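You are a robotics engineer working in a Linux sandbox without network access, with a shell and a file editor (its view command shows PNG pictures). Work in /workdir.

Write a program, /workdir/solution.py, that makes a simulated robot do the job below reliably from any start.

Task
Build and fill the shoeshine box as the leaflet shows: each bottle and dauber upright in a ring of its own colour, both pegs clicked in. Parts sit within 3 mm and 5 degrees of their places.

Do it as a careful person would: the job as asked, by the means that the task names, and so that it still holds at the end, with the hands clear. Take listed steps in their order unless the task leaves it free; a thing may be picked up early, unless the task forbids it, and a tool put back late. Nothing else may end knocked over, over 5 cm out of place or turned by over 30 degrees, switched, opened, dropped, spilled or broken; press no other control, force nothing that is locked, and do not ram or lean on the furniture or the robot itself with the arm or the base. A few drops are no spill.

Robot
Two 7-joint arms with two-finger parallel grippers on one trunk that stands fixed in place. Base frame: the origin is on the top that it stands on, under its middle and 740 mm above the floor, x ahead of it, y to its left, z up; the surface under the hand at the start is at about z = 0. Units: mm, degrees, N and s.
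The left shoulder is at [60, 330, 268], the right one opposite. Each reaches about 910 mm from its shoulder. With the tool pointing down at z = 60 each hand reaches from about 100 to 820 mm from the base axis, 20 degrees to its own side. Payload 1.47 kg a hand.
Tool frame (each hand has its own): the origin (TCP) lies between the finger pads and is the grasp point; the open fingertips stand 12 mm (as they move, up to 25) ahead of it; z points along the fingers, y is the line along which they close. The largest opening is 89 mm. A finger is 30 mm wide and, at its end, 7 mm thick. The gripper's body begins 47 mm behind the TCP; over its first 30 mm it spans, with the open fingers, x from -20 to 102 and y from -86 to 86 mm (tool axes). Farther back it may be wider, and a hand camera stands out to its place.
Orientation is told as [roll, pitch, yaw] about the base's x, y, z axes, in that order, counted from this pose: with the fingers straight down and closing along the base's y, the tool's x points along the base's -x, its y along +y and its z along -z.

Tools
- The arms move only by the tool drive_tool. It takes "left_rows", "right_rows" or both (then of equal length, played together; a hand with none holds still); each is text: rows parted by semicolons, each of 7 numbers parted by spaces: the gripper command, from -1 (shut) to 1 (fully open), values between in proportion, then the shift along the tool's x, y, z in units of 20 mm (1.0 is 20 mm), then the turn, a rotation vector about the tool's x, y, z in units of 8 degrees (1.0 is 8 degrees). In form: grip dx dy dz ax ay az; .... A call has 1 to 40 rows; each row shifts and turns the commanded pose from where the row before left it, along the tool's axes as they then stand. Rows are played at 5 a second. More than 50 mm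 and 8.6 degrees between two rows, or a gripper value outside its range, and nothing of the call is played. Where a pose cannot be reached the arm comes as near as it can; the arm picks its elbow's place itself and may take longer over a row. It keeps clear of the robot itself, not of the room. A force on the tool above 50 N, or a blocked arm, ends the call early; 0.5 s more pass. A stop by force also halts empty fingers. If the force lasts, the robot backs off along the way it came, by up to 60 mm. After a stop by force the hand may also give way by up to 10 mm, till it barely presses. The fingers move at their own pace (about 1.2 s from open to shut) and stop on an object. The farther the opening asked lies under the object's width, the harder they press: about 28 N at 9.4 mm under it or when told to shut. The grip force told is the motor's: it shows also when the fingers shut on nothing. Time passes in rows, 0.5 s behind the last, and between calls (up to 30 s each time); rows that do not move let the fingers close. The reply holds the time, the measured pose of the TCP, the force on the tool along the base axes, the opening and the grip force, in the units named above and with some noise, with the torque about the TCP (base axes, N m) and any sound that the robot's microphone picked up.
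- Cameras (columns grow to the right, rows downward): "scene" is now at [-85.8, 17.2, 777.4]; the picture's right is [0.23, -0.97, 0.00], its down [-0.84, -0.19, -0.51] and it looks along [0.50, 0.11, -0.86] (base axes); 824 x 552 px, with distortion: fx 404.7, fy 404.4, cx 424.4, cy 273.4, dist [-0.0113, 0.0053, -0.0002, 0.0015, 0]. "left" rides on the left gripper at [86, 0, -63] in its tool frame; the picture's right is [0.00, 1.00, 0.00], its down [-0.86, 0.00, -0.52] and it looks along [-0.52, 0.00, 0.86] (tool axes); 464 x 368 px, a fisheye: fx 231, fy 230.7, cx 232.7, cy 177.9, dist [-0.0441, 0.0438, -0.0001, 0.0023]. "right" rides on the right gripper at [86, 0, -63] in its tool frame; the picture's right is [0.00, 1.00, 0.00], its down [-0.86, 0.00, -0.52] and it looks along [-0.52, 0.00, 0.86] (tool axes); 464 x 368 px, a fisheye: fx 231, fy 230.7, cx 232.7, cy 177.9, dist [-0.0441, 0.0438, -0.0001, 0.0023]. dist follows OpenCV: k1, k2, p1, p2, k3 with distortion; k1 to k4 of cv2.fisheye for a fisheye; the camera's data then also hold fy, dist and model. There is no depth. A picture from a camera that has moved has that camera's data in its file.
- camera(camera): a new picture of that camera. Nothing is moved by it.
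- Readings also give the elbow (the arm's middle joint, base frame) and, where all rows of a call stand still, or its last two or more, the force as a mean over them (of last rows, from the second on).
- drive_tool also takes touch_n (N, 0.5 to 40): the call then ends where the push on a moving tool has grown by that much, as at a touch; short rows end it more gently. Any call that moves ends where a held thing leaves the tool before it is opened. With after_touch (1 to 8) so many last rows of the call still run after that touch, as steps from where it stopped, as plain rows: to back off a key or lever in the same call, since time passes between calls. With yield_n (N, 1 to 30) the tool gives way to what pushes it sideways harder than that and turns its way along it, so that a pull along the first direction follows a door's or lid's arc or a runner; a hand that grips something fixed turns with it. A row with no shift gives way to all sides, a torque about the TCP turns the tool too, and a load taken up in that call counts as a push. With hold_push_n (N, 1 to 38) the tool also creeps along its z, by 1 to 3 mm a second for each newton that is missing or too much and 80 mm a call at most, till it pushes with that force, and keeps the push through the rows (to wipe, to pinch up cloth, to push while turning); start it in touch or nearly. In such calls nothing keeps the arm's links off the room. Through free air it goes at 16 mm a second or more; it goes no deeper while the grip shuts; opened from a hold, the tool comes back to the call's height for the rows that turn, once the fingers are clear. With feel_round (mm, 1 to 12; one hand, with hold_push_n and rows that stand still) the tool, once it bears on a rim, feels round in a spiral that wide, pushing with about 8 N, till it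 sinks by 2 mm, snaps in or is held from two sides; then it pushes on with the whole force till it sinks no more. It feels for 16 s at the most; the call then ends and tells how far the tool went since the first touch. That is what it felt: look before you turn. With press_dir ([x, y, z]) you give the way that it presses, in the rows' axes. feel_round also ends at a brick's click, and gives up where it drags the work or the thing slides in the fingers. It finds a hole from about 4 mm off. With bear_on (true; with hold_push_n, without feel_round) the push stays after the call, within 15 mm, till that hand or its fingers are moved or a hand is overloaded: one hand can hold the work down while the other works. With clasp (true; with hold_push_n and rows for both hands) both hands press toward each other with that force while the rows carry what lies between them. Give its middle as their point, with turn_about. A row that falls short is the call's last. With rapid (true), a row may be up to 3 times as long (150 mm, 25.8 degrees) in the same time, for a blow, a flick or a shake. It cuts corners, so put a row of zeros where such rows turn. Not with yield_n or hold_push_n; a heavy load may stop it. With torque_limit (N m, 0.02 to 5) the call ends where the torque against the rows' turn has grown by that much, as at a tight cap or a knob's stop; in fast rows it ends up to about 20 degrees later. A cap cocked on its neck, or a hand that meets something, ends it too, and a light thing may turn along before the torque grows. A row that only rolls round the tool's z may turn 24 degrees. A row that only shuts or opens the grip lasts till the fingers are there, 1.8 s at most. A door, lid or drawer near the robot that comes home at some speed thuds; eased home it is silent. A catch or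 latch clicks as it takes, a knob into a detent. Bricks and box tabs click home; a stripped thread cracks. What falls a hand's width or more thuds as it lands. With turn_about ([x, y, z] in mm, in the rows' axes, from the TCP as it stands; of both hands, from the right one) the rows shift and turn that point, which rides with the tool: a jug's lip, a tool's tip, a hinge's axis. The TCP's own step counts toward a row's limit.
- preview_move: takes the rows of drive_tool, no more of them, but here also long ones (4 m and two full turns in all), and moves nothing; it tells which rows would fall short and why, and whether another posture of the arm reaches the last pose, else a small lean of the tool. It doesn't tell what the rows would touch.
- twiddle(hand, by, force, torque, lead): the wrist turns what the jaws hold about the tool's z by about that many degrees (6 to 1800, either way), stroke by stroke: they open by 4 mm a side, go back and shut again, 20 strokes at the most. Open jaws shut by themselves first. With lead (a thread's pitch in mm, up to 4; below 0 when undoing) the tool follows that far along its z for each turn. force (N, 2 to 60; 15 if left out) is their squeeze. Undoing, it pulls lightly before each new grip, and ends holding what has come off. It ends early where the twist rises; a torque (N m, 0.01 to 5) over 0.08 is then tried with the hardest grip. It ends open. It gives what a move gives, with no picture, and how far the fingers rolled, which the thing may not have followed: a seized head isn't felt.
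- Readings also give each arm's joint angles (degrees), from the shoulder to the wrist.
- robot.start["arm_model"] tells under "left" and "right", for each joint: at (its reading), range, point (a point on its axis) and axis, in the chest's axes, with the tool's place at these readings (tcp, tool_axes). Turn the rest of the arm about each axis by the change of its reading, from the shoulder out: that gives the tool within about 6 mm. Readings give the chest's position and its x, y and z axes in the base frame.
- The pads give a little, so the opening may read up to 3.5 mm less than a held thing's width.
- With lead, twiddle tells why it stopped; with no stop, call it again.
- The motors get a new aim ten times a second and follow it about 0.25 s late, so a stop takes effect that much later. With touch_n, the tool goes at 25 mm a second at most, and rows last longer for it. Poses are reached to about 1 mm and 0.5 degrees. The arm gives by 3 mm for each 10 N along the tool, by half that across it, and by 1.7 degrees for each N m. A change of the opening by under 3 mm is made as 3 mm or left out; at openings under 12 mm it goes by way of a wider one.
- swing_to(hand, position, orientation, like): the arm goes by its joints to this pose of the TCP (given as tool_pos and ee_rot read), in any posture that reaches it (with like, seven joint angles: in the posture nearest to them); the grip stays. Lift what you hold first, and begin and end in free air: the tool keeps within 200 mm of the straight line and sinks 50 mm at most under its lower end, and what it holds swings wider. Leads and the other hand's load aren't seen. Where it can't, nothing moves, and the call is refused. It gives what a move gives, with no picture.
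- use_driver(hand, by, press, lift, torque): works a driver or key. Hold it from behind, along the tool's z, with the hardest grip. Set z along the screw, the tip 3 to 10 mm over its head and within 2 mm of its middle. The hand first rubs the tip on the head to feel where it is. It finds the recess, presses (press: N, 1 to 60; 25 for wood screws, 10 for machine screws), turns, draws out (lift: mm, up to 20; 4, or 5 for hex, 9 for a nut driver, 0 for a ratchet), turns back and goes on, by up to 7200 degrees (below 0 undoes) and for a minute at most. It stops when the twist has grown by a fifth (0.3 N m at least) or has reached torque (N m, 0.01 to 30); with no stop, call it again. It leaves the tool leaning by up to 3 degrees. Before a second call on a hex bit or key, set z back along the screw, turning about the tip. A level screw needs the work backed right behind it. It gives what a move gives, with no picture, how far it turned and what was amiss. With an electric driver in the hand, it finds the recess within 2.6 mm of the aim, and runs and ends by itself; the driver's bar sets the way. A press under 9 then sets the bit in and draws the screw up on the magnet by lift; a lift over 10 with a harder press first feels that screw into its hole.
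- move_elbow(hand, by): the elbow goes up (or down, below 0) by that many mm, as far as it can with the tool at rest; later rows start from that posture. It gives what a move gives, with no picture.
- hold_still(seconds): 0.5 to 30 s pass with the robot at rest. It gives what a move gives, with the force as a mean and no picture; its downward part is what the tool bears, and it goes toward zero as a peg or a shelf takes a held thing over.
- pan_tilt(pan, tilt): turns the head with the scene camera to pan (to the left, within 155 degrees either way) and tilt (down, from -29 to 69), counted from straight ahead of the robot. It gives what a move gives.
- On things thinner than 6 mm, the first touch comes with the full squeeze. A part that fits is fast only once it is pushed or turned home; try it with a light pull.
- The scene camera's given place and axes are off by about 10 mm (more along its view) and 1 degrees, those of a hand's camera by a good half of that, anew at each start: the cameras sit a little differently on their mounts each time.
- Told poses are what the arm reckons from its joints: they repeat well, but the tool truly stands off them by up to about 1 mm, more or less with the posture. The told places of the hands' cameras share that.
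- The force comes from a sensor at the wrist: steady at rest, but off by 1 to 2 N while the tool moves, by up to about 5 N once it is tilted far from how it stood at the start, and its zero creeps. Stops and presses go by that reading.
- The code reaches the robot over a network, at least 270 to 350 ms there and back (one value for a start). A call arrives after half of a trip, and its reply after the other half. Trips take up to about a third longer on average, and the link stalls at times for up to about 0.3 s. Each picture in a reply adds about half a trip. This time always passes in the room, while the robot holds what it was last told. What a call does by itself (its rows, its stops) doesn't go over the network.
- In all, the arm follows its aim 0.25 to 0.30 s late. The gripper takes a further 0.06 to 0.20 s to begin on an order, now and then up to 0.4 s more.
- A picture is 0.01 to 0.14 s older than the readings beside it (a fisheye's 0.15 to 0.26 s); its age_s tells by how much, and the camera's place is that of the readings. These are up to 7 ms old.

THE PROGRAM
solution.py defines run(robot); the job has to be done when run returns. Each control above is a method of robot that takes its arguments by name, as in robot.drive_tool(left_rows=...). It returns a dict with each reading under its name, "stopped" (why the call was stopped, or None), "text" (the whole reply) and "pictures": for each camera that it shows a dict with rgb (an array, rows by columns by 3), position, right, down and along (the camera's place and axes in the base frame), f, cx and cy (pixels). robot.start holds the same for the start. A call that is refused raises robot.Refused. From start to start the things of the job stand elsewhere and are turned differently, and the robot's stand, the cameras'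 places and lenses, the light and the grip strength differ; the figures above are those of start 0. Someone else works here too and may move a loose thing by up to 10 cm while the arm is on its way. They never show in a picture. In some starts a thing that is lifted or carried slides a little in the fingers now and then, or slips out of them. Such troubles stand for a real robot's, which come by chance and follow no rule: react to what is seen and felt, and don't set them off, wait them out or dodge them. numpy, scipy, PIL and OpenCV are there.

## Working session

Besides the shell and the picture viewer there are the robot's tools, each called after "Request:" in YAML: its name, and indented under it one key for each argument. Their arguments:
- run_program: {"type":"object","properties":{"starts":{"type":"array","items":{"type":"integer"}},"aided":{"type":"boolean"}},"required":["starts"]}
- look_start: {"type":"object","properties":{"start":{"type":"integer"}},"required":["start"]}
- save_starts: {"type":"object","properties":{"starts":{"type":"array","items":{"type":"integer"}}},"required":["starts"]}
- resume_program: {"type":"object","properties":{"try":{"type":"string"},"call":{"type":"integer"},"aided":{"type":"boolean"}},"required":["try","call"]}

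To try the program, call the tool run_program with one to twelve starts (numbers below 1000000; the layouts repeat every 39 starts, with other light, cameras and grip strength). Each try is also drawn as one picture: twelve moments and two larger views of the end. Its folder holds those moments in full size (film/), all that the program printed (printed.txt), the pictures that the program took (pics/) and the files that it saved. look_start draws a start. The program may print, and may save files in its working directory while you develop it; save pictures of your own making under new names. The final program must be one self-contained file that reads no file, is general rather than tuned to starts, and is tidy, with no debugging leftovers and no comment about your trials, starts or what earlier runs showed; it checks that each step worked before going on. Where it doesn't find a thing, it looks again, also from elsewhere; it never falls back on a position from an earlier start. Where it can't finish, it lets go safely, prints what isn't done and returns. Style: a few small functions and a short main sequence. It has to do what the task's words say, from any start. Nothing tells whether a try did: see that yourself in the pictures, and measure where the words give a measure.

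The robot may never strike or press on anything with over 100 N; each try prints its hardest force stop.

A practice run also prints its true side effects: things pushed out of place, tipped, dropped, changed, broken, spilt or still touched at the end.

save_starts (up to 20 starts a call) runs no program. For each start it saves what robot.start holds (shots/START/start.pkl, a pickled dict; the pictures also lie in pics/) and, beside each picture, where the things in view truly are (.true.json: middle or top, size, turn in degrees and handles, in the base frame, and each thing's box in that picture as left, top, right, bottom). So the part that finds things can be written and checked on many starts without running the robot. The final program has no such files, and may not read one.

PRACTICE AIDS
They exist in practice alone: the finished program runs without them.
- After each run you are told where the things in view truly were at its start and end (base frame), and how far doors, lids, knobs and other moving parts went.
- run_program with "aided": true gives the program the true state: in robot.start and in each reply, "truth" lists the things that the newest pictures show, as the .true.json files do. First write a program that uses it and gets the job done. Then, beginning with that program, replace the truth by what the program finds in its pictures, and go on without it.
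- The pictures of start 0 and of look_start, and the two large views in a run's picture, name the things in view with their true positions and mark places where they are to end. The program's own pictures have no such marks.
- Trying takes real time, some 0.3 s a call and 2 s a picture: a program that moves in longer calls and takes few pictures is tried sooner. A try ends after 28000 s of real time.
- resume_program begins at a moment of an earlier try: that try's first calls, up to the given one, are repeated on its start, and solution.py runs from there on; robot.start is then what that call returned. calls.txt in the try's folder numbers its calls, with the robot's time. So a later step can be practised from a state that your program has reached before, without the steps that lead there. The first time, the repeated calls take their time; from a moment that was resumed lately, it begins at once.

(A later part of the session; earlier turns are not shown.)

```bash
cd /workdir && cat src/c_see.py src/d_arm.py
```

```text
# ---------------------------------------------------------------- seeing

CAMERA = pose(86.25, 0, -63, pitch=-31.17) @ pose(yaw=90)


class Thing:
    def __init__(self, kind, T, colour=None):
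        self.kind, self.pose, self.colour, self.shape = kind, T, colour, SHAPES[kind]
        self.hinge = np.eye(4)

    def __str__(self):
        return f'{self.colour} {self.kind}' if self.colour else self.kind

    def hides(self, points, eye):
        back = inv(self.pose)
        return self.shape.hides(placed(back, points), placed(back, eye))


class Picture:
    """A hand camera's picture. Its mount is the correction that leads from the told place to the true one."""

    def __init__(self, data, mount):
        self.data, self.mount, self.rgb = data, mount, data['rgb']
        self.told = pose(*data['position'])
        self.told[:3, :3] = Rotation.from_matrix(np.c_[data['right'], data['down'], data['along']]).as_matrix()
        self.light = (self.rgb.astype(np.float32) / 255) ** 1.3

    @property
    def pose(self):
        return self.told @ self.mount

    def project(self, points):
        d = self.data
        x, y, z = np.moveaxis(placed(inv(self.pose), points), -1, 0)
        r = np.hypot(x, y) + 1e-9
        angle = np.minimum(np.arctan2(r, z), 1.5)
        scale = angle * np.polyval(np.r_[d['dist'][::-1], 1], angle ** 2) / r
        return np.stack([d['cx'] + d['f'] * x * scale, d['cy'] + d['fy'] * y * scale], -1)

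    def frame(self, opening):
        """Mark where the picture shows neither the hand nor the dark rim of the lens."""
        self.open = np.zeros(self.rgb.shape[:2], np.uint8)
        cv2.circle(self.open, (int(self.data['cx']), int(self.data['cy'])), 236, 1, -1)
        self.open[:4] = self.open[-4:] = self.open[:, :4] = self.open[:, -4:] = 0
        return self.leave_out(moved(self.told @ inv(CAMERA), hand_balls(opening)))

    def leave_out(self, spheres):
        local = placed(inv(self.pose), spheres[:, :3])
        ahead = local[:, 2] > spheres[:, 3] + 12
        size = 1.1 * self.data['f'] * np.arcsin(spheres[ahead, 3] / norm(local[ahead], axis=1)) + 3
        for (u, v), r in zip(self.project(spheres[ahead, :3]), size):
            cv2.circle(self.open, (int(u), int(v)), int(r), 0, -1)
        return self

    def balance(self):
        """Tints (red over green, green over blue, brightness) as they differ from the grey of the table."""
        self.leave_out(np.vstack([MAST, COLUMNS]))
        table = self.project(np.array(list(product(range(0, 700, 8), range(-600, 600, 8), [0]))))
        red, green, blue = np.log(cv2.GaussianBlur(self.rgb, (0, 0), .6).astype(np.float32) + 8).transpose(2, 0, 1)
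        self.tints = np.dstack([red - green, green - blue, np.maximum(np.maximum(red, green), blue)])
        seen, grey = sample(self.tints, table[sample(self.open, table) > 0]), np.zeros(3)
        for _ in range(3):
            off = norm((seen - grey)[:, :2], axis=1)
            grey = np.median(seen[off <= np.quantile(off, .35)], axis=0)
        self.tints -= np.float32(grey)
        return self

    def beside(self, things):
        """Where the picture shows none of these things."""
        free = self.open.copy()
        for thing in things:
            for solid in thing.shape.solids:
                corners = placed(thing.pose, np.vstack(solid))
                hull = cv2.convexHull(self.project(np.vstack(corners + corners[:, None]) / 2).round().astype(np.int32))
                cv2.fillConvexPoly(free, hull, 0)
                cv2.polylines(free, [hull], True, 0, 2)
        return free

    def match(self, thing, others, reach):
        """For points on the thing's edges: how their pixel moves with them, the gap to an edge, and its strength."""
        eye = self.pose[:3, 3]
        edges = thing.shape.edges(placed(inv(thing.pose), eye))
        points, ways = placed(thing.pose, edges[:, :3]), edges[:, 3:] @ thing.pose[:3, :3].T
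        pixels = self.project(points)
        seen = sample(self.open, pixels) > 0
        for other in others:
            if other is not thing:
                seen[seen] = ~other.hides(points[seen], eye)
        points, ways, pixels = points[seen], ways[seen], pixels[seen]
        slope = self.project(points[:, None] + np.eye(3)) - pixels[:, None]
        way = np.einsum('ni,nij->nj', ways, slope)
        way /= norm(way, axis=1, keepdims=True) + 1e-9
        across = way[:, ::-1] * [-1, 1]
        aside, ahead = [abs(a @ pixels.T - (a * pixels).sum(1, keepdims=True)) for a in (across, way)]
        lone = ~((aside > .5) & (aside < 3) & (ahead < 2.2)).any(1) | (reach > 3)
        gap, strength = self.nearest_edge(pixels[lone], way[lone], across[lone], reach)
        return points[lone], np.einsum('nij,nj->ni', slope[lone], across[lone]), gap, strength

    def nearest_edge(self, pixels, way, across, reach):
        steps = np.arange(-reach - 2, reach + 2.1, .5)
        line = pixels[:, None] + steps[:, None] * across[:, None]
        light = sum(sample(self.light, line + k * way[:, None], cv2.INTER_CUBIC) for k in (-1.2, 0, 1.2)) / 3
        light = light * 200 / (abs(light).mean((1, 2), keepdims=True) + 1e-3) ** .23
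        rise = norm(light[:, 4:] + light[:, 3:-1] - light[:, 1:-3] - light[:, :-4], axis=2) / 5
        steps, rows, expected = steps[3:-3], np.arange(len(pixels)), np.zeros(len(pixels))
        if reach > 4:
            shifts = np.array([s for s in product(steps[::2], repeat=2) if norm(s) <= steps[-1]])
            votes = np.minimum(rise, 20)[rows, np.rint(2 * (shifts @ across.T - steps[0])).astype(int) + 1].sum(1)
            expected = across @ shifts[np.argmax(votes * (1 - .1 * norm(shifts, axis=1) / reach))]
        peaks = (rise[:, 1:-1] >= rise[:, :-2]) & (rise[:, 1:-1] > rise[:, 2:])
        worth = peaks * np.sqrt(rise[:, 1:-1]) * np.exp(-((steps - expected[:, None]) / min(reach, 4)) ** 2)
        best = worth.argmax(1)
        a, b, c = rise[rows, best], rise[rows, best + 1], rise[rows, best + 2]
        gap = steps[best] + np.clip(.25 * (a - c) / (a - 2 * b + c - 1e-9), -.5, .5)
        return gap, np.clip((b - 4) / 10, 0, 1) * peaks[rows, best]


def sample(image, pixels, method=cv2.INTER_NEAREST):
    if not pixels.size:
        return np.zeros(pixels.shape[:-1] + image.shape[2:])
    values = cv2.remap(image, pixels.reshape(len(pixels), -1, 2).astype(np.float32), None, method)
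    return values.reshape(pixels.shape[:-1] + image.shape[2:])


def levers(T, points, pulls):
    """How the pulls at these points grow with a step of the body at pose T."""
    pulls = pulls @ T[:3, :3]
    return np.c_[pulls, np.radians(np.cross(placed(inv(T), points), pulls))]


def fit(slacks, pictures, others=(), reaches=(10, 4, 2, 2), mount_slack=(0,) * 6):
    """Move the things, each within its slack, till their edges lie on those in the pictures.

    Gives for each thing the share of its edges that were found there.
    """
    things = list(slacks)
    firmness = 1 / (np.concatenate([*slacks.values(), mount_slack]) + 1e-3) ** 2
    gone = np.zeros(len(firmness))
    for reach in reaches:
        blocks = []
        for picture, (k, thing) in product(pictures, enumerate(things)):
            points, pulls, gap, strength = picture.match(thing, {*things, *others}, reach)
            block = np.zeros((len(gap), len(gone)))
            block[:, 6 * k:6 * k + 6] = levers(thing.pose @ thing.hinge, points, pulls)
            block[:, -6:] = -levers(picture.pose, points, pulls)
            blocks.append((block, gap, strength, np.full(len(gap), k)))
        slope, gap, strength, owner = map(np.concatenate, zip(*blocks))
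        step = np.zeros(len(gone))
        for width in reach * np.array([1, .5, .25, .2, .2]):
            weighted = slope.T * strength / (1 + ((slope @ step - gap) / width) ** 2)
            step = np.linalg.solve(weighted @ slope + np.diag(firmness), weighted @ gap - firmness * gone)
        gone += step
        for thing, own in zip(things, step.reshape(-1, 6)):
            thing.pose = thing.pose @ thing.hinge @ screw(own) @ inv(thing.hinge)
        pictures[0].mount[:] = pictures[0].mount @ screw(step[-6:])
    found = (strength > .2) & (abs(slope @ step - gap) < 1)
    return [found[owner == k].sum() / max((owner == k).sum(), 25) for k in range(len(things))]


# ---------------------------------------------------------------- finding

MATERIALS = {  # the middle and the spread of their tints
    'oak': ((.31, .35, 0), (.13, .16, 1)), 'walnut': ((.33, .24, -.3), (.14, .17, 1)),
    'pine': ((.17, .33, .15), (.11, .15, .7)), 'brass': ((.25, .85, 0), (.22, .36, 1)),
    'paper': ((.05, .08, .5), (.12, .14, .33)), 'black': ((.02, 0, -1.2), (.13, .13, .9)),
    'brown': ((.37, .22, -.4), (.16, .17, .9)), 'red': ((.95, .03, 0), (.42, .17, 1)),
    'blue': ((-.24, -.48, -.2), (.25, .28, 1)),
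}
LOOKS = {  # materials, or None for the thing's own colour, and the heights where they show
    'frame': (('walnut', 11), ('walnut', 125)), 'plate': (('pine', 7),), 'rest': (('walnut', 15), ('brass', 26)),
    'bar': (('oak', 23),), 'board': (('oak', 49),), 'block': (('pine', 31),), 'leaflet': (('paper', 8),),
    'bottle': ((None, 86), (None, 55)), 'dauber': ((None, 78), ('pine', 34)), 'peg': (('brass', 36),),
}
COLOURS = ('black', 'brown', 'red', 'blue')
FOOT = {'board': 6}
ROUND = ('bottle', 'dauber', 'peg')
YAWS = {'plate': range(0, 360, 4), 'rest': range(0, 360, 4), 'frame': range(0, 180, 3), 'bar': range(0, 180, 3),
        'board': range(0, 180, 2), 'block': range(0, 180, 10), 'leaflet': range(-30, 31, 2)}
TABLE = (-40, 800, -800, 800)
CELL = 2.5


def layer(pictures, masks, material, z, area):
    """From above: how much the pictures agree that this material is at height z."""
    size = [int((area[k + 1] - area[k]) / CELL / 4) for k in (0, 2)]
    x, y = np.meshgrid(*[area[2 * k] + (np.arange(size[k]) * 4 + 1.5) * CELL for k in (0, 1)])
    middle, spread = np.float32(MATERIALS[material])
    total, views = 0, .4
    for picture, mask in zip(pictures, masks):
        off = ((picture.tints - middle) ** 2) @ spread ** -2
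        like = mask / (1 + off * off * off)
        pixels = cv2.resize(picture.project(np.dstack([x, y, z + 0 * x])), None, fx=4, fy=4)
        total, views = total + sample(like, pixels, cv2.INTER_LINEAR), views + sample(mask, pixels)
    return np.float32(total / views)


def stencil(shape, z):
    """From above: weights for the shape's section at height z, and against a band around it."""
    reach = int(shape.radius / CELL) + 6
    x, y = np.meshgrid(*[np.arange(-reach, reach + 1) * CELL] * 2)
    inside = (shape.depth(np.dstack([x, y, z + 0 * x])) <= 0).all(3).any(2)
    for cx, cy, _, radius in shape.circles:
        inside &= np.hypot(x - cx, y - cy) > radius
    band = ndimage.binary_dilation(inside, iterations=5) & ~ndimage.binary_dilation(inside)
    return np.float32(inside / inside.sum() - band / band.sum())


def spot(thing, pictures, known, area=TABLE):
    """Put the thing where the pictures look most like it, apart from the known things. Gives the likeness."""
    masks, foot, best = [p.beside(known) for p in pictures], FOOT.get(thing.kind, 0), -1
    pairs = [(layer(pictures, masks, material or thing.colour, foot + z, area), stencil(thing.shape, z))
             for material, z in LOOKS[thing.kind]]
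    for yaw in YAWS.get(thing.kind, [0]):
        turn = cv2.getRotationMatrix2D((len(pairs[0][1]) // 2,) * 2, -yaw, 1)
        score = np.mean([cv2.filter2D(seen, -1, cv2.warpAffine(weights, turn, weights.shape), borderType=cv2.BORDER_CONSTANT)
                         for seen, weights in pairs], axis=0)
        _, top, _, (u, v) = cv2.minMaxLoc(score)
        if top > best:
            best, thing.pose = top, pose(area[0] + u * CELL, area[2] + v * CELL, foot, yaw)
    return best


# ---------------------------------------------------------------- arms

CRUISE = 290


class Arm:
    def __init__(self, robot, name, side):
        self.robot, self.name, self.side, self.model = robot, name, side, robot.start['arm_model'][name]
        self.chest = pose(*robot.start['chest position'])
        self.shoulder = placed(self.chest, self.model['point'][0])
        self.mount, self.bias, self.opening, self.barred = np.eye(4), np.zeros(3), 89, []
        self.read(robot.start)

    def read(self, reply):
        own = {key[len(self.name) + 1:]: value for key, value in reply.items() if key.startswith(self.name)}
        self.tool = pose(*(own['tool_pos'] + self.bias), *own['ee_rot'][::-1]) @ pose(pitch=180)
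        self.joints, self.width, self.force = np.array(own['joint angles']), own['grip_width'], own['wrist_force']
        self.reply = reply
        return reply['stopped']

    def chain(self, joints):
        """The tool's pose, and a point and the axis of each joint, at these angles."""
        T, points, axes = self.chest, [], []
        for point, axis, turn in zip(self.model['point'], np.array(self.model['axis']), joints - self.model['at']):
            points.append(placed(T, point))
            axes.append(T[:3, :3] @ axis)
            T = T @ screw(np.r_[point, axis * turn]) @ screw(np.r_[np.negative(point), 0, 0, 0])
        return T @ np.r_[np.c_[np.transpose(self.model['tool_axes']), self.model['tcp']], [[0, 0, 0, 1]]], points, axes

    def own(self, x, y, z, yaw, lean):
        """A pose that is given for the left arm, on this arm's side."""
        return downward(x, self.side * y, z, self.side * yaw, lean)

    def bearing(self, T):
        x, y, _ = T[:3, 3] - self.shoulder
        return np.degrees(np.arctan2(y, x))

    def posture(self, T):
        """Joint angles that give this pose with the elbow straight above."""
        bearing, free = self.bearing(T), [0, 1, 3, 4, 5, 6]
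        joints = np.array([-self.side * bearing, -10, 0, 120, 0, 70, self.side * wrapped(yaw_of(T) - bearing)])
        for _ in range(30):
            tool, points, axes = self.chain(joints)
            miss = np.r_[T[:3, 3] - tool[:3, 3], 3.5 * tool[:3, :3] @ between(tool, T)[3:]]
            if norm(miss) < .1:
                break
            slope = np.c_[np.radians(np.cross(axes, tool[:3, 3] - points)), 3.5 * np.array(axes)].T[:, free]
            step = np.linalg.solve(slope.T @ slope + .03 * np.eye(6), slope.T @ miss)
            joints[free] += step * min(1, 20 / abs(step).max())
        return joints

    def call(self, control, **arguments):
        """Gives why the call was stopped or refused, if it was."""
        try:
            return self.read(control(**arguments))
        except self.robot.Refused as refusal:
            return f'refused: {refusal}'

    def swing(self, T):
        turn = Rotation.from_matrix((T @ pose(pitch=180))[:3, :3]).as_euler('xyz', degrees=True)
        return self.call(self.robot.swing_to, hand=self.name, position=(T[:3, 3] - self.bias).tolist(),
                         orientation=turn.tolist(), like=self.posture(T).tolist())

    def rows(self, route, pace):
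        steps = []
        for way in map(between, (self.tool, *route), route):
            count = int(max(norm(way[:3]) / pace, norm(way[3:]) / min(pace, 7))) + 1
            steps += [between(screw(way * k / count), screw(way * (k + 1) / count)) for k in range(count)]
        rows = [' '.join(f'{v:.5f}' for v in (self.opening / 44.5 - 1, *step[:3] / 20, *step[3:] / 8)) for step in steps]
        return [{self.name + '_rows': '; '.join(rows[k:k + 40])} for k in range(0, len(rows), 40)]

    def move(self, *route, pace=45, **options):
        """Go straight through these poses, by pace mm a row."""
        for rows in self.rows(route, pace):
            if stopped := self.call(self.robot.drive_tool, **rows, **options):
                return stopped

    def lower(self, T, force, pace=3):
        """Go gently towards a pose till something resists. Gives how far above it the tool has stopped."""
        self.move(T, pace=pace, touch_n=force)
        return self.tool[2, 3] - T[2, 3]

    def wipe(self, T, force, **options):
        """Go slowly to a pose, pushing down all the way and sinking in where it can."""
        return self.move(T, pace=.6, hold_push_n=force, press_dir=(-self.tool[2, :3]).tolist(), **options)

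    def fingers(self, opening):
        self.opening = opening
        return self.move(self.tool)

    def holds(self):
        return self.opening == 0 and self.width > 4

    def rise(self):
        return self.move(above(self.tool)) if self.tool[2, 3] < CRUISE - 10 else None

    def hub(self, T, bearings=(-50, 45), least=290):
        """The pose like T from which the arm can swing clear of the mast, its own column and the leaflet."""
        bearing = self.bearing(T)
        safe = self.side * np.clip(self.side * bearing, *bearings)
        reach = np.clip(norm(T[:2, 3] - self.shoulder[:2]), least, 420)
        hub = pose(*self.shoulder[:2], CRUISE + 15, safe) @ pose(reach, yaw=-bearing)
        hub[:3, :3] = hub[:3, :3] @ T[:3, :3]
        return hub

    def travel(self, *route):
        """Go high over the table to a place above this route, if the hand can follow it from there."""
        T, stopped = route[-1], self.rise()
        if not stopped and norm((self.hub(self.tool) - self.tool)[:2, 3]) > 30:
            stopped = self.move(self.hub(self.tool))
        stopped = stopped or self.swing(self.hub(T))
        if not stopped and abs(self.bearing(self.tool) - self.bearing(T)) > 8:
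            stopped = self.swing(self.hub(T, (-120, 120), 220))
        if not stopped and 'every row is in reach' not in self.robot.preview_move(**self.rows([above(route[0]), *route], 45)[0]):
            self.barred.append(T)
            return 'out of reach'
        return stopped or self.move(above(route[0]))

    def span(self, T):
        """How far the wrist is from the shoulder."""
        arm = placed(T, [0, 0, -247]) - self.shoulder
        return np.hypot(arm @ T[:3, 2], norm(np.cross(arm, T[:3, 2])) - 76)

    def ease(self, T, opening, things):
        """The room in mm that the hand has at T, less something for a cramped or stretched arm."""
        near, far = self.span(T), self.span(above(T))
        twist = abs(wrapped(yaw_of(T) - self.bearing(T)))
        own, other = norm(T[:2, 3] - self.shoulder[:2] * [[1, 1], [1, -1]], axis=1)
        if min(near, own) < 100 or far > 630 or twist > 160 or any(abs(between(T, B)).max() < 10 for B in self.barred):
            return -99
        strain = np.maximum([150 - near, far - 590, twist - 135, (240 - other) / 2], 0).sum()
        return clearance(moved(T, hand_balls(opening)), things) - strain / 12

    def look(self):
        picture = Picture(self.robot.camera(camera=self.name)['pictures'][self.name], self.mount)
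        tool = picture.told @ inv(CAMERA)
        self.bias, self.tool = self.bias + tool[:3, 3] - self.tool[:3, 3], tool
        return picture.frame(round(self.width))


def above(T):
    return pose(z=max(CRUISE - T[2, 3], 0)) @ T


def clearance(spheres, things, most=12):
    centres, radii = spheres[:, :3], spheres[:, 3]
    gaps = [distance.cdist(centres, MAST[:, :3]) - MAST[:, 3] - 10, distance.cdist(centres[:, :2], COLUMNS[[0, -1], :2]) - 66]
    least = min(most, (np.hstack(gaps).min(1) - radii).min())
    for thing in things:
        local = placed(inv(thing.pose), centres)
        near = (norm(local[:, :2], axis=1) - radii < thing.shape.radius + most) & (local[:, 2] - radii < thing.shape.height + most)
        if near.any():
            least = min(least, (thing.shape.depth(local[near]).max(2).min(1) - radii[near]).min())
    return least
```

```bash
cd /workdir && cat src/e_plan.py src/f_job.py
```

```text
# ---------------------------------------------------------------- planning

PINCH = {  # where the fingers take each kind of thing, and its width there
    'board': ((0, 0, 36), 8), 'plate': ((0, -7, 17), 15.6), 'bottle': ((0, 0, 74), 29.7), 'dauber': ((0, 0, 70), 17.2),
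    'bar': ((0, 0, 32.5), 13.6), 'peg': ((0, 0, 40.5), 17.8), 'rest': ((-20, 3.9, 12), 57),
}
WIDE, NARROW = 16, 8


def turns(kind):
    """The turns after which a thing looks the same."""
    return [pose(yaw=a) for a in range(0, 360, 15 if kind in ROUND else 180 if kind in ('board', 'bar') else 360)]


def grips(kind):
    """Tool poses in the thing's own axes, each with a cost."""
    (x, y, z), width = PINCH[kind]
    yaws = {'plate': range(0, 360, 15), 'rest': (0, 180)}.get(kind, [0])
    shifts = (0, 30, -30, 60, -60) if kind == 'board' else [0]
    for yaw, shift, lean in product(yaws, shifts, (0, 15, -15, 30, -30)):
        slant = np.sin(np.radians(lean))
        on_pad = pose((12 if kind in RING_Y else -16) * slant, 0, 10 - 6 * abs(slant) - tip_ahead(width))
        grip = downward(x + shift, y, z, yaw, lean) @ on_pad
        yield abs(lean) / 10 + abs(shift) / 20 + (kind == 'plate') * abs(yaw % 180 - 90) / 30, grip


def easiest(arm, kind, poses, grip, spare, things):
    """How easy this grip is at best, at which of these poses of the thing, and after which of its turns."""
    opening = round(PINCH[kind][1] + spare)
    options = [(arm.ease(T @ turn @ grip, opening, things), T, turn) for T in poses for turn in turns(kind)]
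    return max(options, key=lambda o: o[0] - abs(wrapped(yaw_of(o[1] @ o[2] @ grip) - arm.bearing(o[1]))) / 400)


def plan(arms, thing, seats, things):
    """The best way to bring a thing to one of the seats: its worth, the arm, and the tool's pose for taking it."""
    others, best = [t for t in things if t is not thing], (-99, None, None)
    for (cost, grip), arm in product(sorted(grips(thing.kind), key=lambda g: g[0]), arms):
        if best[0] > 13 - cost:
            break
        taking, T, turn = easiest(arm, thing.kind, [thing.pose], grip, WIDE, others)
        if taking > 0:
            setting = easiest(arm, thing.kind, seats, grip, NARROW, others)[0]
            worth = min(taking, setting) + max(taking, setting) / 6 - cost - norm(T[:2, 3] - arm.shoulder[:2]) / 1000
            if setting > 0 and worth > best[0]:
                best = worth, arm, T @ turn @ grip
    return best


def free_spots(thing, things):
    """Places on the table, in reach of both arms, with the most room around them."""
    others = [t for t in things if t is not thing]
    spots = [pose(x, y) for x in range(130, 480, 25) for y in range(-250, 251, 25)]
    return sorted(spots, key=lambda T: abs(T[1, 3]) / 20 - clearance(np.array([[*T[:2, 3], 20, 0]]), others, 90))[:3]


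# ---------------------------------------------------------------- the job

VIEWS = [(330, 560, 380, 40, -15), (470, 300, 400, 0, -20), (400, 0, 380, -10, -10), (200, 30, 380, -90, -10),
         (330, 130, 380, 90, -10), (150, 620, 360, 85, -10)]
PARK = (290, 710, 360, 60, 0)
SWEEPS = {'board': 7.5, 'plate': 5, 'bar': 4.5}
NUDGES = [(0, 0), (0, 0), *circle(0, 0, 0, 1.2, 6)[:, :2], *circle(0, 0, 0, 2.2, 10)[:, :2]]
DEPTH_SLACK = {'peg': 12}
ON_TABLE, IN_HAND = (3, 3, .7, 0, 0, 2), (1, 1, 1, 1, 2, 1)


def way_in(kind, side):
    """Steps (x, y, z, yaw, pitch, roll) from a seat: a place to look from, then the way to the seat's rim.

    Long things pass between the frame's ends at a slant, and land with one edge low.
    """
    steps = {'board': [(0, -32, 145, 18 * side), (0, -32, 57, 18 * side), (0, -5, 55, 0, 0, -7)],
             'plate': [(0, 0, 145, 0, 12 * side), (0, 0, 58, 0, 12 * side), (0, -2.5, 31, 0, 0, -2)],
             'bar': [(0, 60 * side, 30), (0, 0, 30), (0, -2, 18, 0, 0, -3)],
             'rest': [(0, 65 * side, 24), (0, 0, 22)], 'peg': [(0, 0, 36), (0, 0, 32)]}
    return [pose(*step) for step in steps.get(kind, [(0, 0, 42), (0, 0, 38)])]


class Failed(Exception):
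    pass


def check(trouble):
    if trouble:
        raise Failed(trouble)


class Job:
    def __init__(self, robot):
        self.arms = [Arm(robot, 'left', 1), Arm(robot, 'right', -1)]
        self.built, self.about = [Thing('frame', None)], [Thing('leaflet', None), Thing('block', None)]
        self.loose = ([Thing(kind, None) for kind in ('plate', 'rest', 'bar', 'board', 'board')]
                      + [Thing(kind, None, colour) for kind, colour in product(RING_Y, COLOURS)]
                      + [Thing('peg', None), Thing('peg', None)])

    def known(self, but=None):
        return [t for t in self.built + self.about + self.loose if t is not but and t.pose is not None]

    def part(self, kind):
        return next(t for t in self.built + self.loose + self.about if t.kind == kind)

    def park(self, but=None):
        for arm in self.arms:
            if arm is not but and norm(between(arm.tool, arm.own(*PARK))) > 20:
                check(arm.travel(arm.own(*PARK)))

    def look_around(self):
        self.park()
        pictures = []
        for arm in self.arms:
            for view in VIEWS:
                check(arm.swing(arm.own(*view)))
                pictures.append(arm.look().balance())
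            check(arm.swing(arm.own(*PARK)))
        return pictures

    def find(self, thing, pictures, area=TABLE):
        likeness = spot(thing, pictures, self.known(thing), area)
        slack = (10, 10, 10, 2, 2, 5) if thing.kind == 'leaflet' else (10, 10, 0, 0, 0, 0 if thing.kind in ROUND else 5)
        fit({thing: slack}, pictures, self.known(), (14, 6, 3) if thing.kind == 'leaflet' else (5, 3, 2))
        return likeness

    def survey(self):
        pictures = self.look_around()
        marks = [self.part(kind) for kind in ('frame', 'plate', 'rest')]
        for thing in marks:
            spot(thing, pictures, self.known())
        for arm in self.arms:
            own = [p for p in pictures if p.mount is arm.mount]
            fit(dict.fromkeys(marks, (10, 10, 0, 0, 0, 5)), own, (), (14, 6, 4, 3, 2), (5, 5, 6, 1, 1, 1))
            for picture in own:
                picture.frame(89).balance()
        self.find(self.part('leaflet'), pictures, (400, 900, -800, 800))
        for thing in self.loose[2:5] + [self.part('block')] + self.loose[5:]:
            self.find(thing, pictures)
        self.about += [Thing('rack', t.pose) for t in self.loose if t.kind == 'board']

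    def seats(self, thing):
        """The part that takes this thing, and the free places for it in that part's axes."""
        base = self.part('plate' if thing.kind in RING_Y else 'bar' if thing.kind in ('peg', 'rest') else 'frame')
        if thing.kind in RING_Y:
            return base, [pose(RING_X[COLOURS.index(thing.colour)], RING_Y[thing.kind], -25.5)]
        toe = 180 * (base.pose[:3, 0] @ self.part('plate').pose[:3, 0] < 0)
        places = {'board': [pose(0, 68, 12), pose(0, -68, 12, 180)], 'plate': [pose(0, 0, 37.5, yaw) for yaw in (0, 180)],
                  'bar': [pose(0, 0, 126.5)], 'peg': [pose(x, 0, -4) for x in (-134, 134)], 'rest': [pose(0, 0, 23.5, toe)]}
        return base, [T for T in places[thing.kind]
                      if all(norm((t.pose - base.pose @ T)[:3, 3]) > 20 for t in self.built if t.kind == thing.kind)]

    def goals(self, thing):
        base, places = self.seats(thing)
        return [base.pose @ T @ pose(z=8 * (thing.kind == 'peg')) for T in places]

    def take(self, arm, thing, T):
        (_, _, pinch), width = PINCH[thing.kind]
        grip = inv(thing.pose) @ T
        self.park(but=arm)
        arm.opening = width + WIDE
        check(arm.travel(T) or arm.move(pose(z=thing.shape.height - pinch + 30) @ T))
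        check(fit({thing: ON_TABLE}, [arm.look()], self.known(), (16, 6, 3, 2))[0] < .45 and 'it is not seen')
        if arm.lower(thing.pose @ grip, 5, 5) > 4:
            arm.barred.append(T)
            raise Failed('the hand does not get down to it')
        arm.fingers(0)
        if not -5 < arm.width - width < 3:
            arm.fingers(width + WIDE)
            raise Failed('the fingers missed it')
        arm.held = inv(arm.tool) @ thing.pose
        thing.hinge = inv(arm.held) @ pose(z=15)
        check(arm.rise())

    def measure(self, arm, thing, picture):
        """Find how the thing lies in the hand, also where it has swung or slid between the fingers."""
        expected = arm.tool @ arm.held
        best = .4, expected
        for slide, tilt in product((0, 8), (0, 8, -8, 16, -16, 24, -24)):
            thing.pose = expected @ thing.hinge @ pose(z=slide, pitch=tilt) @ inv(thing.hinge)
            share = fit({thing: IN_HAND}, [picture], self.known(), (10, 6, 4, 3, 2))[0]
            best = max(best, (share - .15 * bool(slide or tilt), thing.pose), key=lambda b: b[0])
            if best[0] > (.55 if thing.kind in ROUND else .7):
                break
        thing.pose, arm.held = best[1], inv(arm.tool) @ best[1]

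    def shift_box(self, motion):
        for part in self.built:
            part.pose = motion @ part.pose

    def watch(self, arm, thing, base, pictures):
        """Measure the held thing and, also in the earlier pictures, the part that takes it."""
        picture, seen = arm.look(), Thing(base.kind, base.pose)
        self.measure(arm, thing, picture)
        picture.open = picture.beside([thing])
        pictures.append(picture)
        others = [t for t in self.known(thing) if t is not base]
        fit({seen: ON_TABLE}, pictures, others, (13, 6, 3, 2) if arm.tool[2, 3] > CRUISE - 10 else (6, 3, 2))
        self.shift_box(seen.pose @ inv(base.pose))

    def sweep(self, arm, thing, seat):
        """Land with the low edge in the opening and wipe it to the far side, which brings the light box into line."""
        arm.lower(pose(z=-12) @ arm.tool, 3, 2)
        arm.wipe(pose(*seat[:3, 1] * SWEEPS[thing.kind]) @ arm.tool, 4)
        x, y, z = (inv(seat) @ arm.tool @ arm.held)[:3, 3]
        self.shift_box(seat @ pose(x, y - .7) @ inv(seat))
        return z

    def sink(self, arm, thing, home):
        """Lower the held thing till the tool is at home, feeling for the opening. Gives whether it got there."""
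        for k, (x, y) in enumerate(NUDGES if thing.kind in ('bottle', 'dauber', 'bar', 'rest') else NUDGES[:2]):
            if k and thing.kind == 'peg':
                arm.wipe(arm.tool, 9, feel_round=3)
                home[:2, 3] = arm.tool[:2, 3]
            aim = pose(x, y, -2) @ home
            lifted = pose(z=arm.tool[2, 3] - aim[2, 3] + 2.5 * (k > 1)) @ aim
            arm.move(lifted, aim, pace=3, touch_n=6 if k == 1 else 4)
            if arm.tool[2, 3] - home[2, 3] < DEPTH_SLACK.get(thing.kind, 3):
                return True

    def insert(self, arm, thing, base, seat, turn, way):
        """One attempt, from high above, to bring the held thing into its seat. Gives whether it is seen there."""
        def over(step):
            return base.pose @ seat @ step @ turn @ inv(arm.held)

        pictures = []
        for steps, options in (way[:1], {}), (way[1:], dict(pace=5, touch_n=5)):
            self.watch(arm, thing, base, pictures)
            arm.move(*map(over, steps), **options)
            if norm((arm.tool - over(steps[-1]))[:3, 3]) > 6:
                return False
        if thing.kind in SWEEPS:
            depth = self.sweep(arm, thing, base.pose @ seat)
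            arm.move(over(pose(z=depth)), pace=2)
        if self.sink(arm, thing, over(pose())):
            self.watch(arm, thing, base, [])
            return apart(thing.shape, base.pose @ seat @ turn, thing.pose) < DEPTH_SLACK.get(thing.kind, 3) + 4

    def approach(self, arm, thing):
        """Carry the held thing to above its easiest seat. Gives that seat, the thing's turn there and the way in."""
        def route(way):
            return [goal @ step @ turn @ inv(arm.held) for step in (*way, pose())]

        base, _ = self.seats(thing)
        ease, goal, turn = easiest(arm, thing.kind, self.goals(thing), inv(arm.held), NARROW, self.known(thing))
        check(ease < -50 and 'its place is out of reach')
        way = max([way_in(thing.kind, side) for side in (1, -1)],
                  key=lambda way: sum(arm.ease(T, 20, self.about) for T in route(way)))
        trouble = arm.travel(*route(way))
        if trouble == 'out of reach':
            return self.approach(arm, thing)
        check(trouble)
        return base, inv(base.pose) @ goal @ pose(z=-8 * (thing.kind == 'peg')), turn, way

    def put(self, arm, thing):
        for _ in range(5):
            base, seat, turn, way = self.approach(arm, thing)
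            if self.insert(arm, thing, base, seat, turn, way):
                return self.release(arm, thing, base.pose @ seat @ turn)
            check(arm.move(pose(z=25) @ arm.tool, pace=8) or not arm.holds() and 'it has slipped out')
        raise Failed('it does not go in')

    def release(self, arm, thing, T):
        arm.fingers(PINCH[thing.kind][1] + NARROW)
        self.loose.remove(thing)
        self.built.append(thing)
        if thing.kind == 'peg':
            self.click(arm, thing, T)
        thing.pose, thing.hinge = T, np.eye(4)
        check(arm.rise())

    def click(self, arm, peg, home):
        """Press a peg home with the shut fingertips."""
        tip = [np.clip(-150 * arm.tool[2, 0], -13, 13), 0, tip_ahead(0)]
        on_head = pose(*placed(peg.pose, [0, 0, peg.shape.height]) - placed(arm.tool, tip)) @ arm.tool
        pressed = pose(z=home[2, 3] - peg.pose[2, 3]) @ on_head
        check(arm.move(pose(z=20) @ arm.tool) or arm.fingers(0) or arm.move(pose(z=4) @ on_head))
        for force in 32, 40, 40:
            if arm.lower(pose(z=-30) @ pressed, force, 2.5) < 33 or arm.reply.get('heard') == 'snap':
                return
        raise Failed('a peg does not click in')

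    def build(self, kind):
        for _ in range(10):
            plans = [(plan(self.arms, t, self.goals(t), self.known()), t) for t in self.loose if t.kind == kind]
            if not plans:
                return
            (_, arm, T), thing = max(plans, key=lambda p: p[0][0])
            check(arm is None and f'no grip reaches the {thing}')
            try:
                self.take(arm, thing, T)
            except Failed as trouble:
                print(f'{thing}: {trouble}')
                continue
            self.put(arm, thing)


def run(robot):
    job = Job(robot)
    job.survey()
    for kind in 'board', 'plate', 'bottle', 'dauber', 'bar', 'peg', 'rest':
        job.build(kind)
    job.park()
```

```bash
cd /workdir && cat dev/run.py dev/l.sh dev/s.sh dev/g.py dev/ld.py dev/lib.py dev/sub.py dev/p1.py; nproc; ls runs shots | head -100
```

```text
exec(open('/workdir/dev/lib.py').read())
import traceback
LOG=open('log.txt','w'); N=[0]; TRUTH={}; TIME={}; SEEN={}; JOB=[None]; T0=time.time()
def log(*a): print(*a,file=LOG,flush=True)
def f1(v): return '['+' '.join('%.1f'%x for x in np.ravel(v))+']'
class Spy:
    def __init__(s,r): s.r=r; s.start=r.start; s.Refused=r.Refused
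    def __getattr__(s,k):
        def call(**kw):
            N[0]+=1
            t0=time.time()
            try: r=getattr(s.r,k)(**kw); TIME[k]=TIME.get(k,0)+np.array([1,time.time()-t0])
            except s.r.Refused as e: N[0]-=0; log(N[0],k,'REFUSED',e); raise
            if r.get('truth'): TRUTH['t']=r['truth']; changes(r['truth'])
            h='left' if 'left_rows' in kw or kw.get('hand')=='left' else 'right'
            opt={a:b for a,b in kw.items() if not a.endswith('rows') and a!='press_dir'}
            if 'feel_round' in kw: log('  ',N[0],{a:b for a,b in r.items() if not a.startswith(('left','right','chest','head','text','pict','truth'))})
            snd={a:b for a,b in r.items() if a=='heard'}
            if k=='drive_tool' and (opt or r['stopped']) or snd: log('  ',N[0],h[0],opt,'z%.1f'%r[h+'_tool_pos'][2],'F',f1(r[h+'_wrist_force']),'M',r[h+'_moment'],'w',r[h+'_grip_width'],snd or '',(r['stopped'] or '')[:160])
            elif r.get('stopped'): log('  ',N[0],k,r['stopped'])
            elif k=='preview_move' and 'every row is in reach' not in r: log('  ',N[0],r['text'][:300])
            return r
        return call
ALL=[]
def changes(ts):
    for t in ts:
        if t['name'] not in KIND or any(o['name']==t['name'] and norm(np.subtract(o['centre'],t['centre']))<15 for o in ALL): continue
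        if t['foot_top_z'][0]<9:
            if N[0]>35: log(N[0],'NEWPLACE',t['name'],t['centre'],t['foot_top_z'],t['yaw'],'tools',*[f1(a.tool[:3,3]) for a in JOB[0].arms])
            ALL.append(t)
def true_err(t):
    c=[o for o in from_truth(TRUTH.get('t',[])) if o.kind==t.kind]
    if not c: return ''
    o=min(c,key=lambda o:norm((o.pose-t.pose)[:3,3])); e=(t.pose-o.pose)[:3,3]
    return ' err%s'%f1(e)+('' if t.kind in ROUND else ' %.1f'%((yaw_of(t.pose)-yaw_of(o.pose)+90)%180-90))
_fit=fit
def fit(slacks,pictures,others=(),*a,**k):
    before={t:t.pose for t in slacks}; r=_fit(slacks,pictures,others,*a,**k)
    if len(pictures)<5:
        log('  ',N[0],'fit%d'%len(pictures),' | '.join('%s %s q%.2f%s'%(t,f1(between(before[t]@t.hinge,t.pose@t.hinge)),q,true_err(t)) for t,q in zip(slacks,r)))
        p=pictures[-1]; old=SEEN.setdefault(N[0],[p.open,{}]); old[1].update({t:(before[t],slacks[t]) for t in slacks if t not in old[1]})
        pickle.dump((p.data,p.mount,old[0],[(t.kind,t.colour,old[1].get(t,[t.pose])[0],t.pose,t.hinge,old[1].get(t,[0,None])[1]) for t in {*old[1],*others}]),open('fit%03d.pkl'%N[0],'wb'))
    return r
_spot=spot
def spot(thing,pictures,known,*a):
    r=_spot(thing,pictures,known,*a)
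    if len(pictures)<5 or JOB[0].built[1:] or r<.3: log('  ',N[0],'spot',thing,'%.2f'%r,f1(thing.pose[:3,3]))
    return r
def traced(name):
    f=getattr(Job,name)
    def g(s,*a,**k):
        JOB[0]=s
        log(N[0],name,*[x.name if isinstance(x,Arm) else '%s yaw%.0f lean%.0f'%(f1(x[:3,3]),yaw_of(x),np.degrees(np.arcsin(-x[2,0]))) if isinstance(x,np.ndarray) else x for x in a if not isinstance(x,list)])
        try: return f(s,*a,**k)
        except Failed as e: log(N[0],name,'FAILED',e); raise
        finally:
            pickle.dump(([(t.kind,t.colour,t.pose,t.hinge) for t in s.built],[(t.kind,t.colour,t.pose,t.hinge) for t in s.about],[(t.kind,t.colour,t.pose,t.hinge) for t in s.loose],[{k:v for k,v in vars(a).items() if k in('mount','bias','opening','model','held')} for a in s.arms]),open('state%03d.pkl'%N[0],'wb'))
            if name=='survey': log('mounts',*[f1(between(np.eye(4),a.mount)) for a in s.arms])
    setattr(Job,name,g)
for _n in('survey','take','put'): traced(_n)
_fi=Arm.fingers
def fingers(s,w):
    r=_fi(s,w); log('  ',N[0],'fingers',w,'->',s.width,r or ''); return r
Arm.fingers=fingers
_in=Job.insert
def insert(s,arm,thing,base,seat,turn,legs):
    r=_in(s,arm,thing,base,seat,turn,legs); log(N[0],'insert',r,f1(between(base.pose@seat@turn,arm.tool@arm.held))); return r
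Job.insert=insert
_lo=Arm.lower
def lower(s,T,*a):
    r=_lo(s,T,*a); log('  ',N[0],'lower %.1f'%r); return r
Arm.lower=lower
_run=run
def run(robot):
    try: _run(Spy(robot))
    finally: log('END',N[0],'real %.0f'%(time.time()-T0),TIME)
def resumed(robot,name,n):
    b,a,l,arms=pickle.load(open('/workdir/runs/%s/state%03d.pkl'%(name,n),'rb')); spy=Spy(robot); N[0]=n
    spy.start=dict(robot.start,arm_model={'left':arms[0]['model'],'right':arms[1]['model']}); job=Job(spy); JOB[0]=job
    def mk(k,c,T,h): t=Thing(k,T,c); t.hinge=h; return t
    job.built,job.about,job.loose=[[mk(*x) for x in g] for g in(b,a,l)]
    for arm,d in zip(job.arms,arms): vars(arm).update(d); arm.read(spy.start)
    return job
def truth_of(kind,near):
    return min([o for o in TRUTH['t'] if KIND.get(o['name'])==kind],key=lambda o:norm(np.subtract(o['centre'],near[:3,3])))
#!/bin/bash
# l.sh RUN FROM TO
awk -v a=${2:-0} -v b=${3:-99999} '$1+0>=a&&$1+0<=b' /workdir/runs/$1*/log.txt | sed -E -e "s/stopped in row ([0-9]*) \([a-z]* hand\): the force on the tool changed.*/TOUCH\1/" -e "s/-?\b0\.0\b/0/g; s/ +/ /g; s/\{'touch_n': /t/; s/\}//" | cut -c1-${W:-200}
#!/bin/bash
# s.sh RUN : compact summary per try
for d in /workdir/runs/$1*; do echo "== $(basename $d) $(tail -1 $d/log.txt | cut -c1-20)"; awk '/^[0-9]+ take/&&!/FAILED/{n=$1; printf "%s%s:%s%s",sep,$1,substr($3,1,1),($5~/^\[/?substr($4,1,3):substr($4,1,3)"-"substr($5,1,1)); sep=" "} /^[0-9]+ insert/{if($3!="True")printf "!"} / [lr] .*touch_n.: [46]\}/{p++} /FAILED|NEWPLACE|REFUSED|heard.: .[^s]|left the|leaves/{printf "\n   %s\n",substr($0,1,150)} END{print ""}' $d/log.txt; done
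exec(open('/workdir/dev/ld.py').read())
ims=[]
for n in sys.argv[2:]:
    p,T=load(sys.argv[1],int(n)); im=overlay(p,[t for t in T if t.slack],T).copy(); cv2.putText(im,n,(10,30),0,1,(255,255,0),2); ims.append(im if len(sys.argv)<5 else cv2.resize(im,None,fx=.66,fy=.66,interpolation=cv2.INTER_AREA))
save('a',grid(ims,min(len(ims),2 if len(ims)<5 else 3)))
exec(open('/workdir/dev/lib.py').read())
def load(run,n):
    d=glob.glob('/workdir/runs/'+run+'*')[0]; data,mount,op,ts=pickle.load(open(d+'/fit%03d.pkl'%n,'rb'))
    p=Picture(data,mount); p.open=op; T=[]
    for k,c,b,a,h,s in ts:
        t=Thing(k,a,c); t.hinge,t.before,t.slack=h,b,s; T.append(t)
    return p,T
def on_plane(p,uv,z):
    X=np.r_[p.pose[:2,3],z]
    for _ in range(30):
        u=p.project(X); J=(p.project(X+np.eye(3)[:2])-u).T; d=np.linalg.solve(J,uv-u); X[:2]+=d*min(1,40/norm(d))
    return X
import pickle,glob,time,sys,os
for _f in sorted(glob.glob('/workdir/src/*.py')): exec(compile(open(_f).read(),_f,'exec'))
np.set_printoptions(precision=2,suppress=True,linewidth=170)
def save(name,rgb): cv2.imwrite('/workdir/v/'+name+'.png',np.ascontiguousarray(rgb[...,::-1]))
def grid(ims,n):
    h=max(i.shape[0] for i in ims); w=max(i.shape[1] for i in ims)
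    ims=[np.pad(i if i.ndim==3 else np.dstack([i]*3),((0,h-i.shape[0]+2),(0,w-i.shape[1]+2),(0,0))) for i in ims]
    while len(ims)%n: ims.append(np.zeros_like(ims[0]))
    return np.vstack([np.hstack(ims[k:k+n]) for k in range(0,len(ims),n)])
KIND={'shoeshine frame':'frame','side board':'board','cream bottle':'bottle','cream dauber':'dauber','hole plate':'plate','top bar':'bar','footrest':'rest','lock peg':'peg'}
def from_truth(ts):
    return [Thing(KIND[t['name']],pose(*t['centre'][:2],t['foot_top_z'][0],t['yaw'])) for t in ts if t['name'] in KIND]
def layout(i):
    sys.path.insert(0,'/workdir'); import truth; return from_truth(truth.things(i%39))
def overlay(p,things,others=(),s=2,mask=True):
    im=cv2.resize((255*(p.rgb/255.)**.8).astype(np.uint8),None,fx=s,fy=s,interpolation=cv2.INTER_CUBIC)
    if mask:
        c,_=cv2.findContours(cv2.resize(p.open,None,fx=s,fy=s,interpolation=0),cv2.RETR_LIST,cv2.CHAIN_APPROX_NONE); cv2.drawContours(im,c,-1,(255,255,0),1)
    for t in things:
        X,g,gap,st=p.match(t,{*things,*others},2)
        for u,a,b in zip(p.project(X),gap,st):
            cv2.circle(im,tuple(((u+.5)*s-.5).round().astype(int)),1,(0,255,0) if b>.2 and abs(a)<1 else (255,0,255),-1)
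    return im[::-1,::-1]
def layout(i):
    import json; ts=[]
    for c in('scene','left','right'):
        for t in json.load(open(f'/workdir/shots/{i%39}/pics/000_{c}.true.json'))['things']:
            if not any(o['centre']==t['centre'] for o in ts): ts.append(t)
    T=from_truth(ts)
    for k in('bottle','dauber'):
        for t,c in zip([t for t in T if t.kind==k],('black','brown','red','blue')): t.colour=c
    return T
SURVEYS=sorted(glob.glob('/workdir/runs/01[01]_start*/survey.pkl'))
def num(f): return int(f.split('start')[1].split('/')[0])
def sub(f,*pairs):
    f='/workdir/'+f; s=open(f).read()
    for a,b in zip(pairs[::2],pairs[1::2]):
        assert s.count(a)==1,(f,a,s.count(a)); s=s.replace(a,b)
    open(f,'w').write(s)
exec(open('/workdir/dev/lib.py').read())
class Fake: pass
def leaflet(i):
    return None
for i in map(int,sys.argv[1:]) if sys.argv[1:] else range(39):
    r=Fake(); r.start=pickle.load(open(f'/workdir/shots/{i}/start.pkl','rb')); arms=[Arm(r,'left',1),Arm(r,'right',-1)]
    T=layout(i); F=T[[t.kind for t in T].index('frame')].pose; t0=time.time(); s=''
    def of(k): return [t for t in T if t.kind==k]
    P=[None]
    def S(t):
        k=t.kind
        if k=='board': c=[F@pose(0,y,12) for y in(-68,68)]
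        if k=='plate': c=[F@pose(0,0,37.5,a) for a in(0,180)]
        if k in RING_Y: c=[of('plate')[0].pose@pose(RING_X[COLOURS.index(t.colour)],RING_Y[k],-25.5)]
        if k=='bar': c=[F@pose(0,0,126.5)]
        if k=='peg': c=[F@pose(x,0,121.5+8) for x in(-134,134)]
        if k=='rest': c=[of('plate')[0].pose@pose(z=112.5)]
        return [x for x in c if not any(norm(o.pose[:3,3]-x[:3,3])<1 for o in of(k))]
    for k in('board','plate','bottle','dauber','bar','peg','rest'):
        todo=of(k); n=0
        while todo:
            n+=1
            (w,arm,G),t=max(((plan(arms,t,S(t),T),t) for t in todo),key=lambda o:o[0][0]); seats_=S(t); relay=arm is None
            if relay:
                (w,arm,G),t=max(((plan(arms,t,free_spots(t,T),T),t) for t in todo),key=lambda o:o[0][0]); seats_=free_spots(t,T)
                if arm is None or n>9: s+=' FAIL(%s)'%t; todo.remove(t); continue
            g=inv(t.pose)@G; lean=np.degrees(np.arcsin(-G[2,0])); 
            e,t.pose=easiest(arm,k,seats_,g,NARROW,[o for o in T if o is not t])
            if relay or w<9 or abs(lean)>1: s+=' %s%s%s:%.0f'%('RELAY-' if relay else '',k[:3],arm.name[0].upper(),w)+('/l%.0f'%lean if abs(lean)>1 else '')+('/o%.0f'%abs(g[0,3]) if k in('board','bar') and abs(g[0,3])>15 else '')
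            if not relay: todo.remove(t)
    print(i,'%.0fs'%(time.time()-t0),s,flush=True)
2
runs:
002_start1
004_start2
005_start2
006_start19
007_start33
008_start24
009_start27
010_start0
010_start27
011_start11
011_start12
011_start14
011_start16
011_start18
011_start2
011_start21
011_start22
011_start32
011_start34
011_start36
011_start7
012_start18
013_start18
014_start0
015_start0
016_start0
017_start0
018_start0
018_start12
019_start0
020_start0
021_start0
022_start0
023_start0
024_start0
025_start1
025_start12
025_start19
025_start3
026_start19
026_start3

shots:
0
1
10
11
12
13
14
15
16
17
18
19
2
20
21
22
23
24
25
26
27
28
29
3
30
31
32
33
34
35
36
37
38
4
5
6
7
8
9
```

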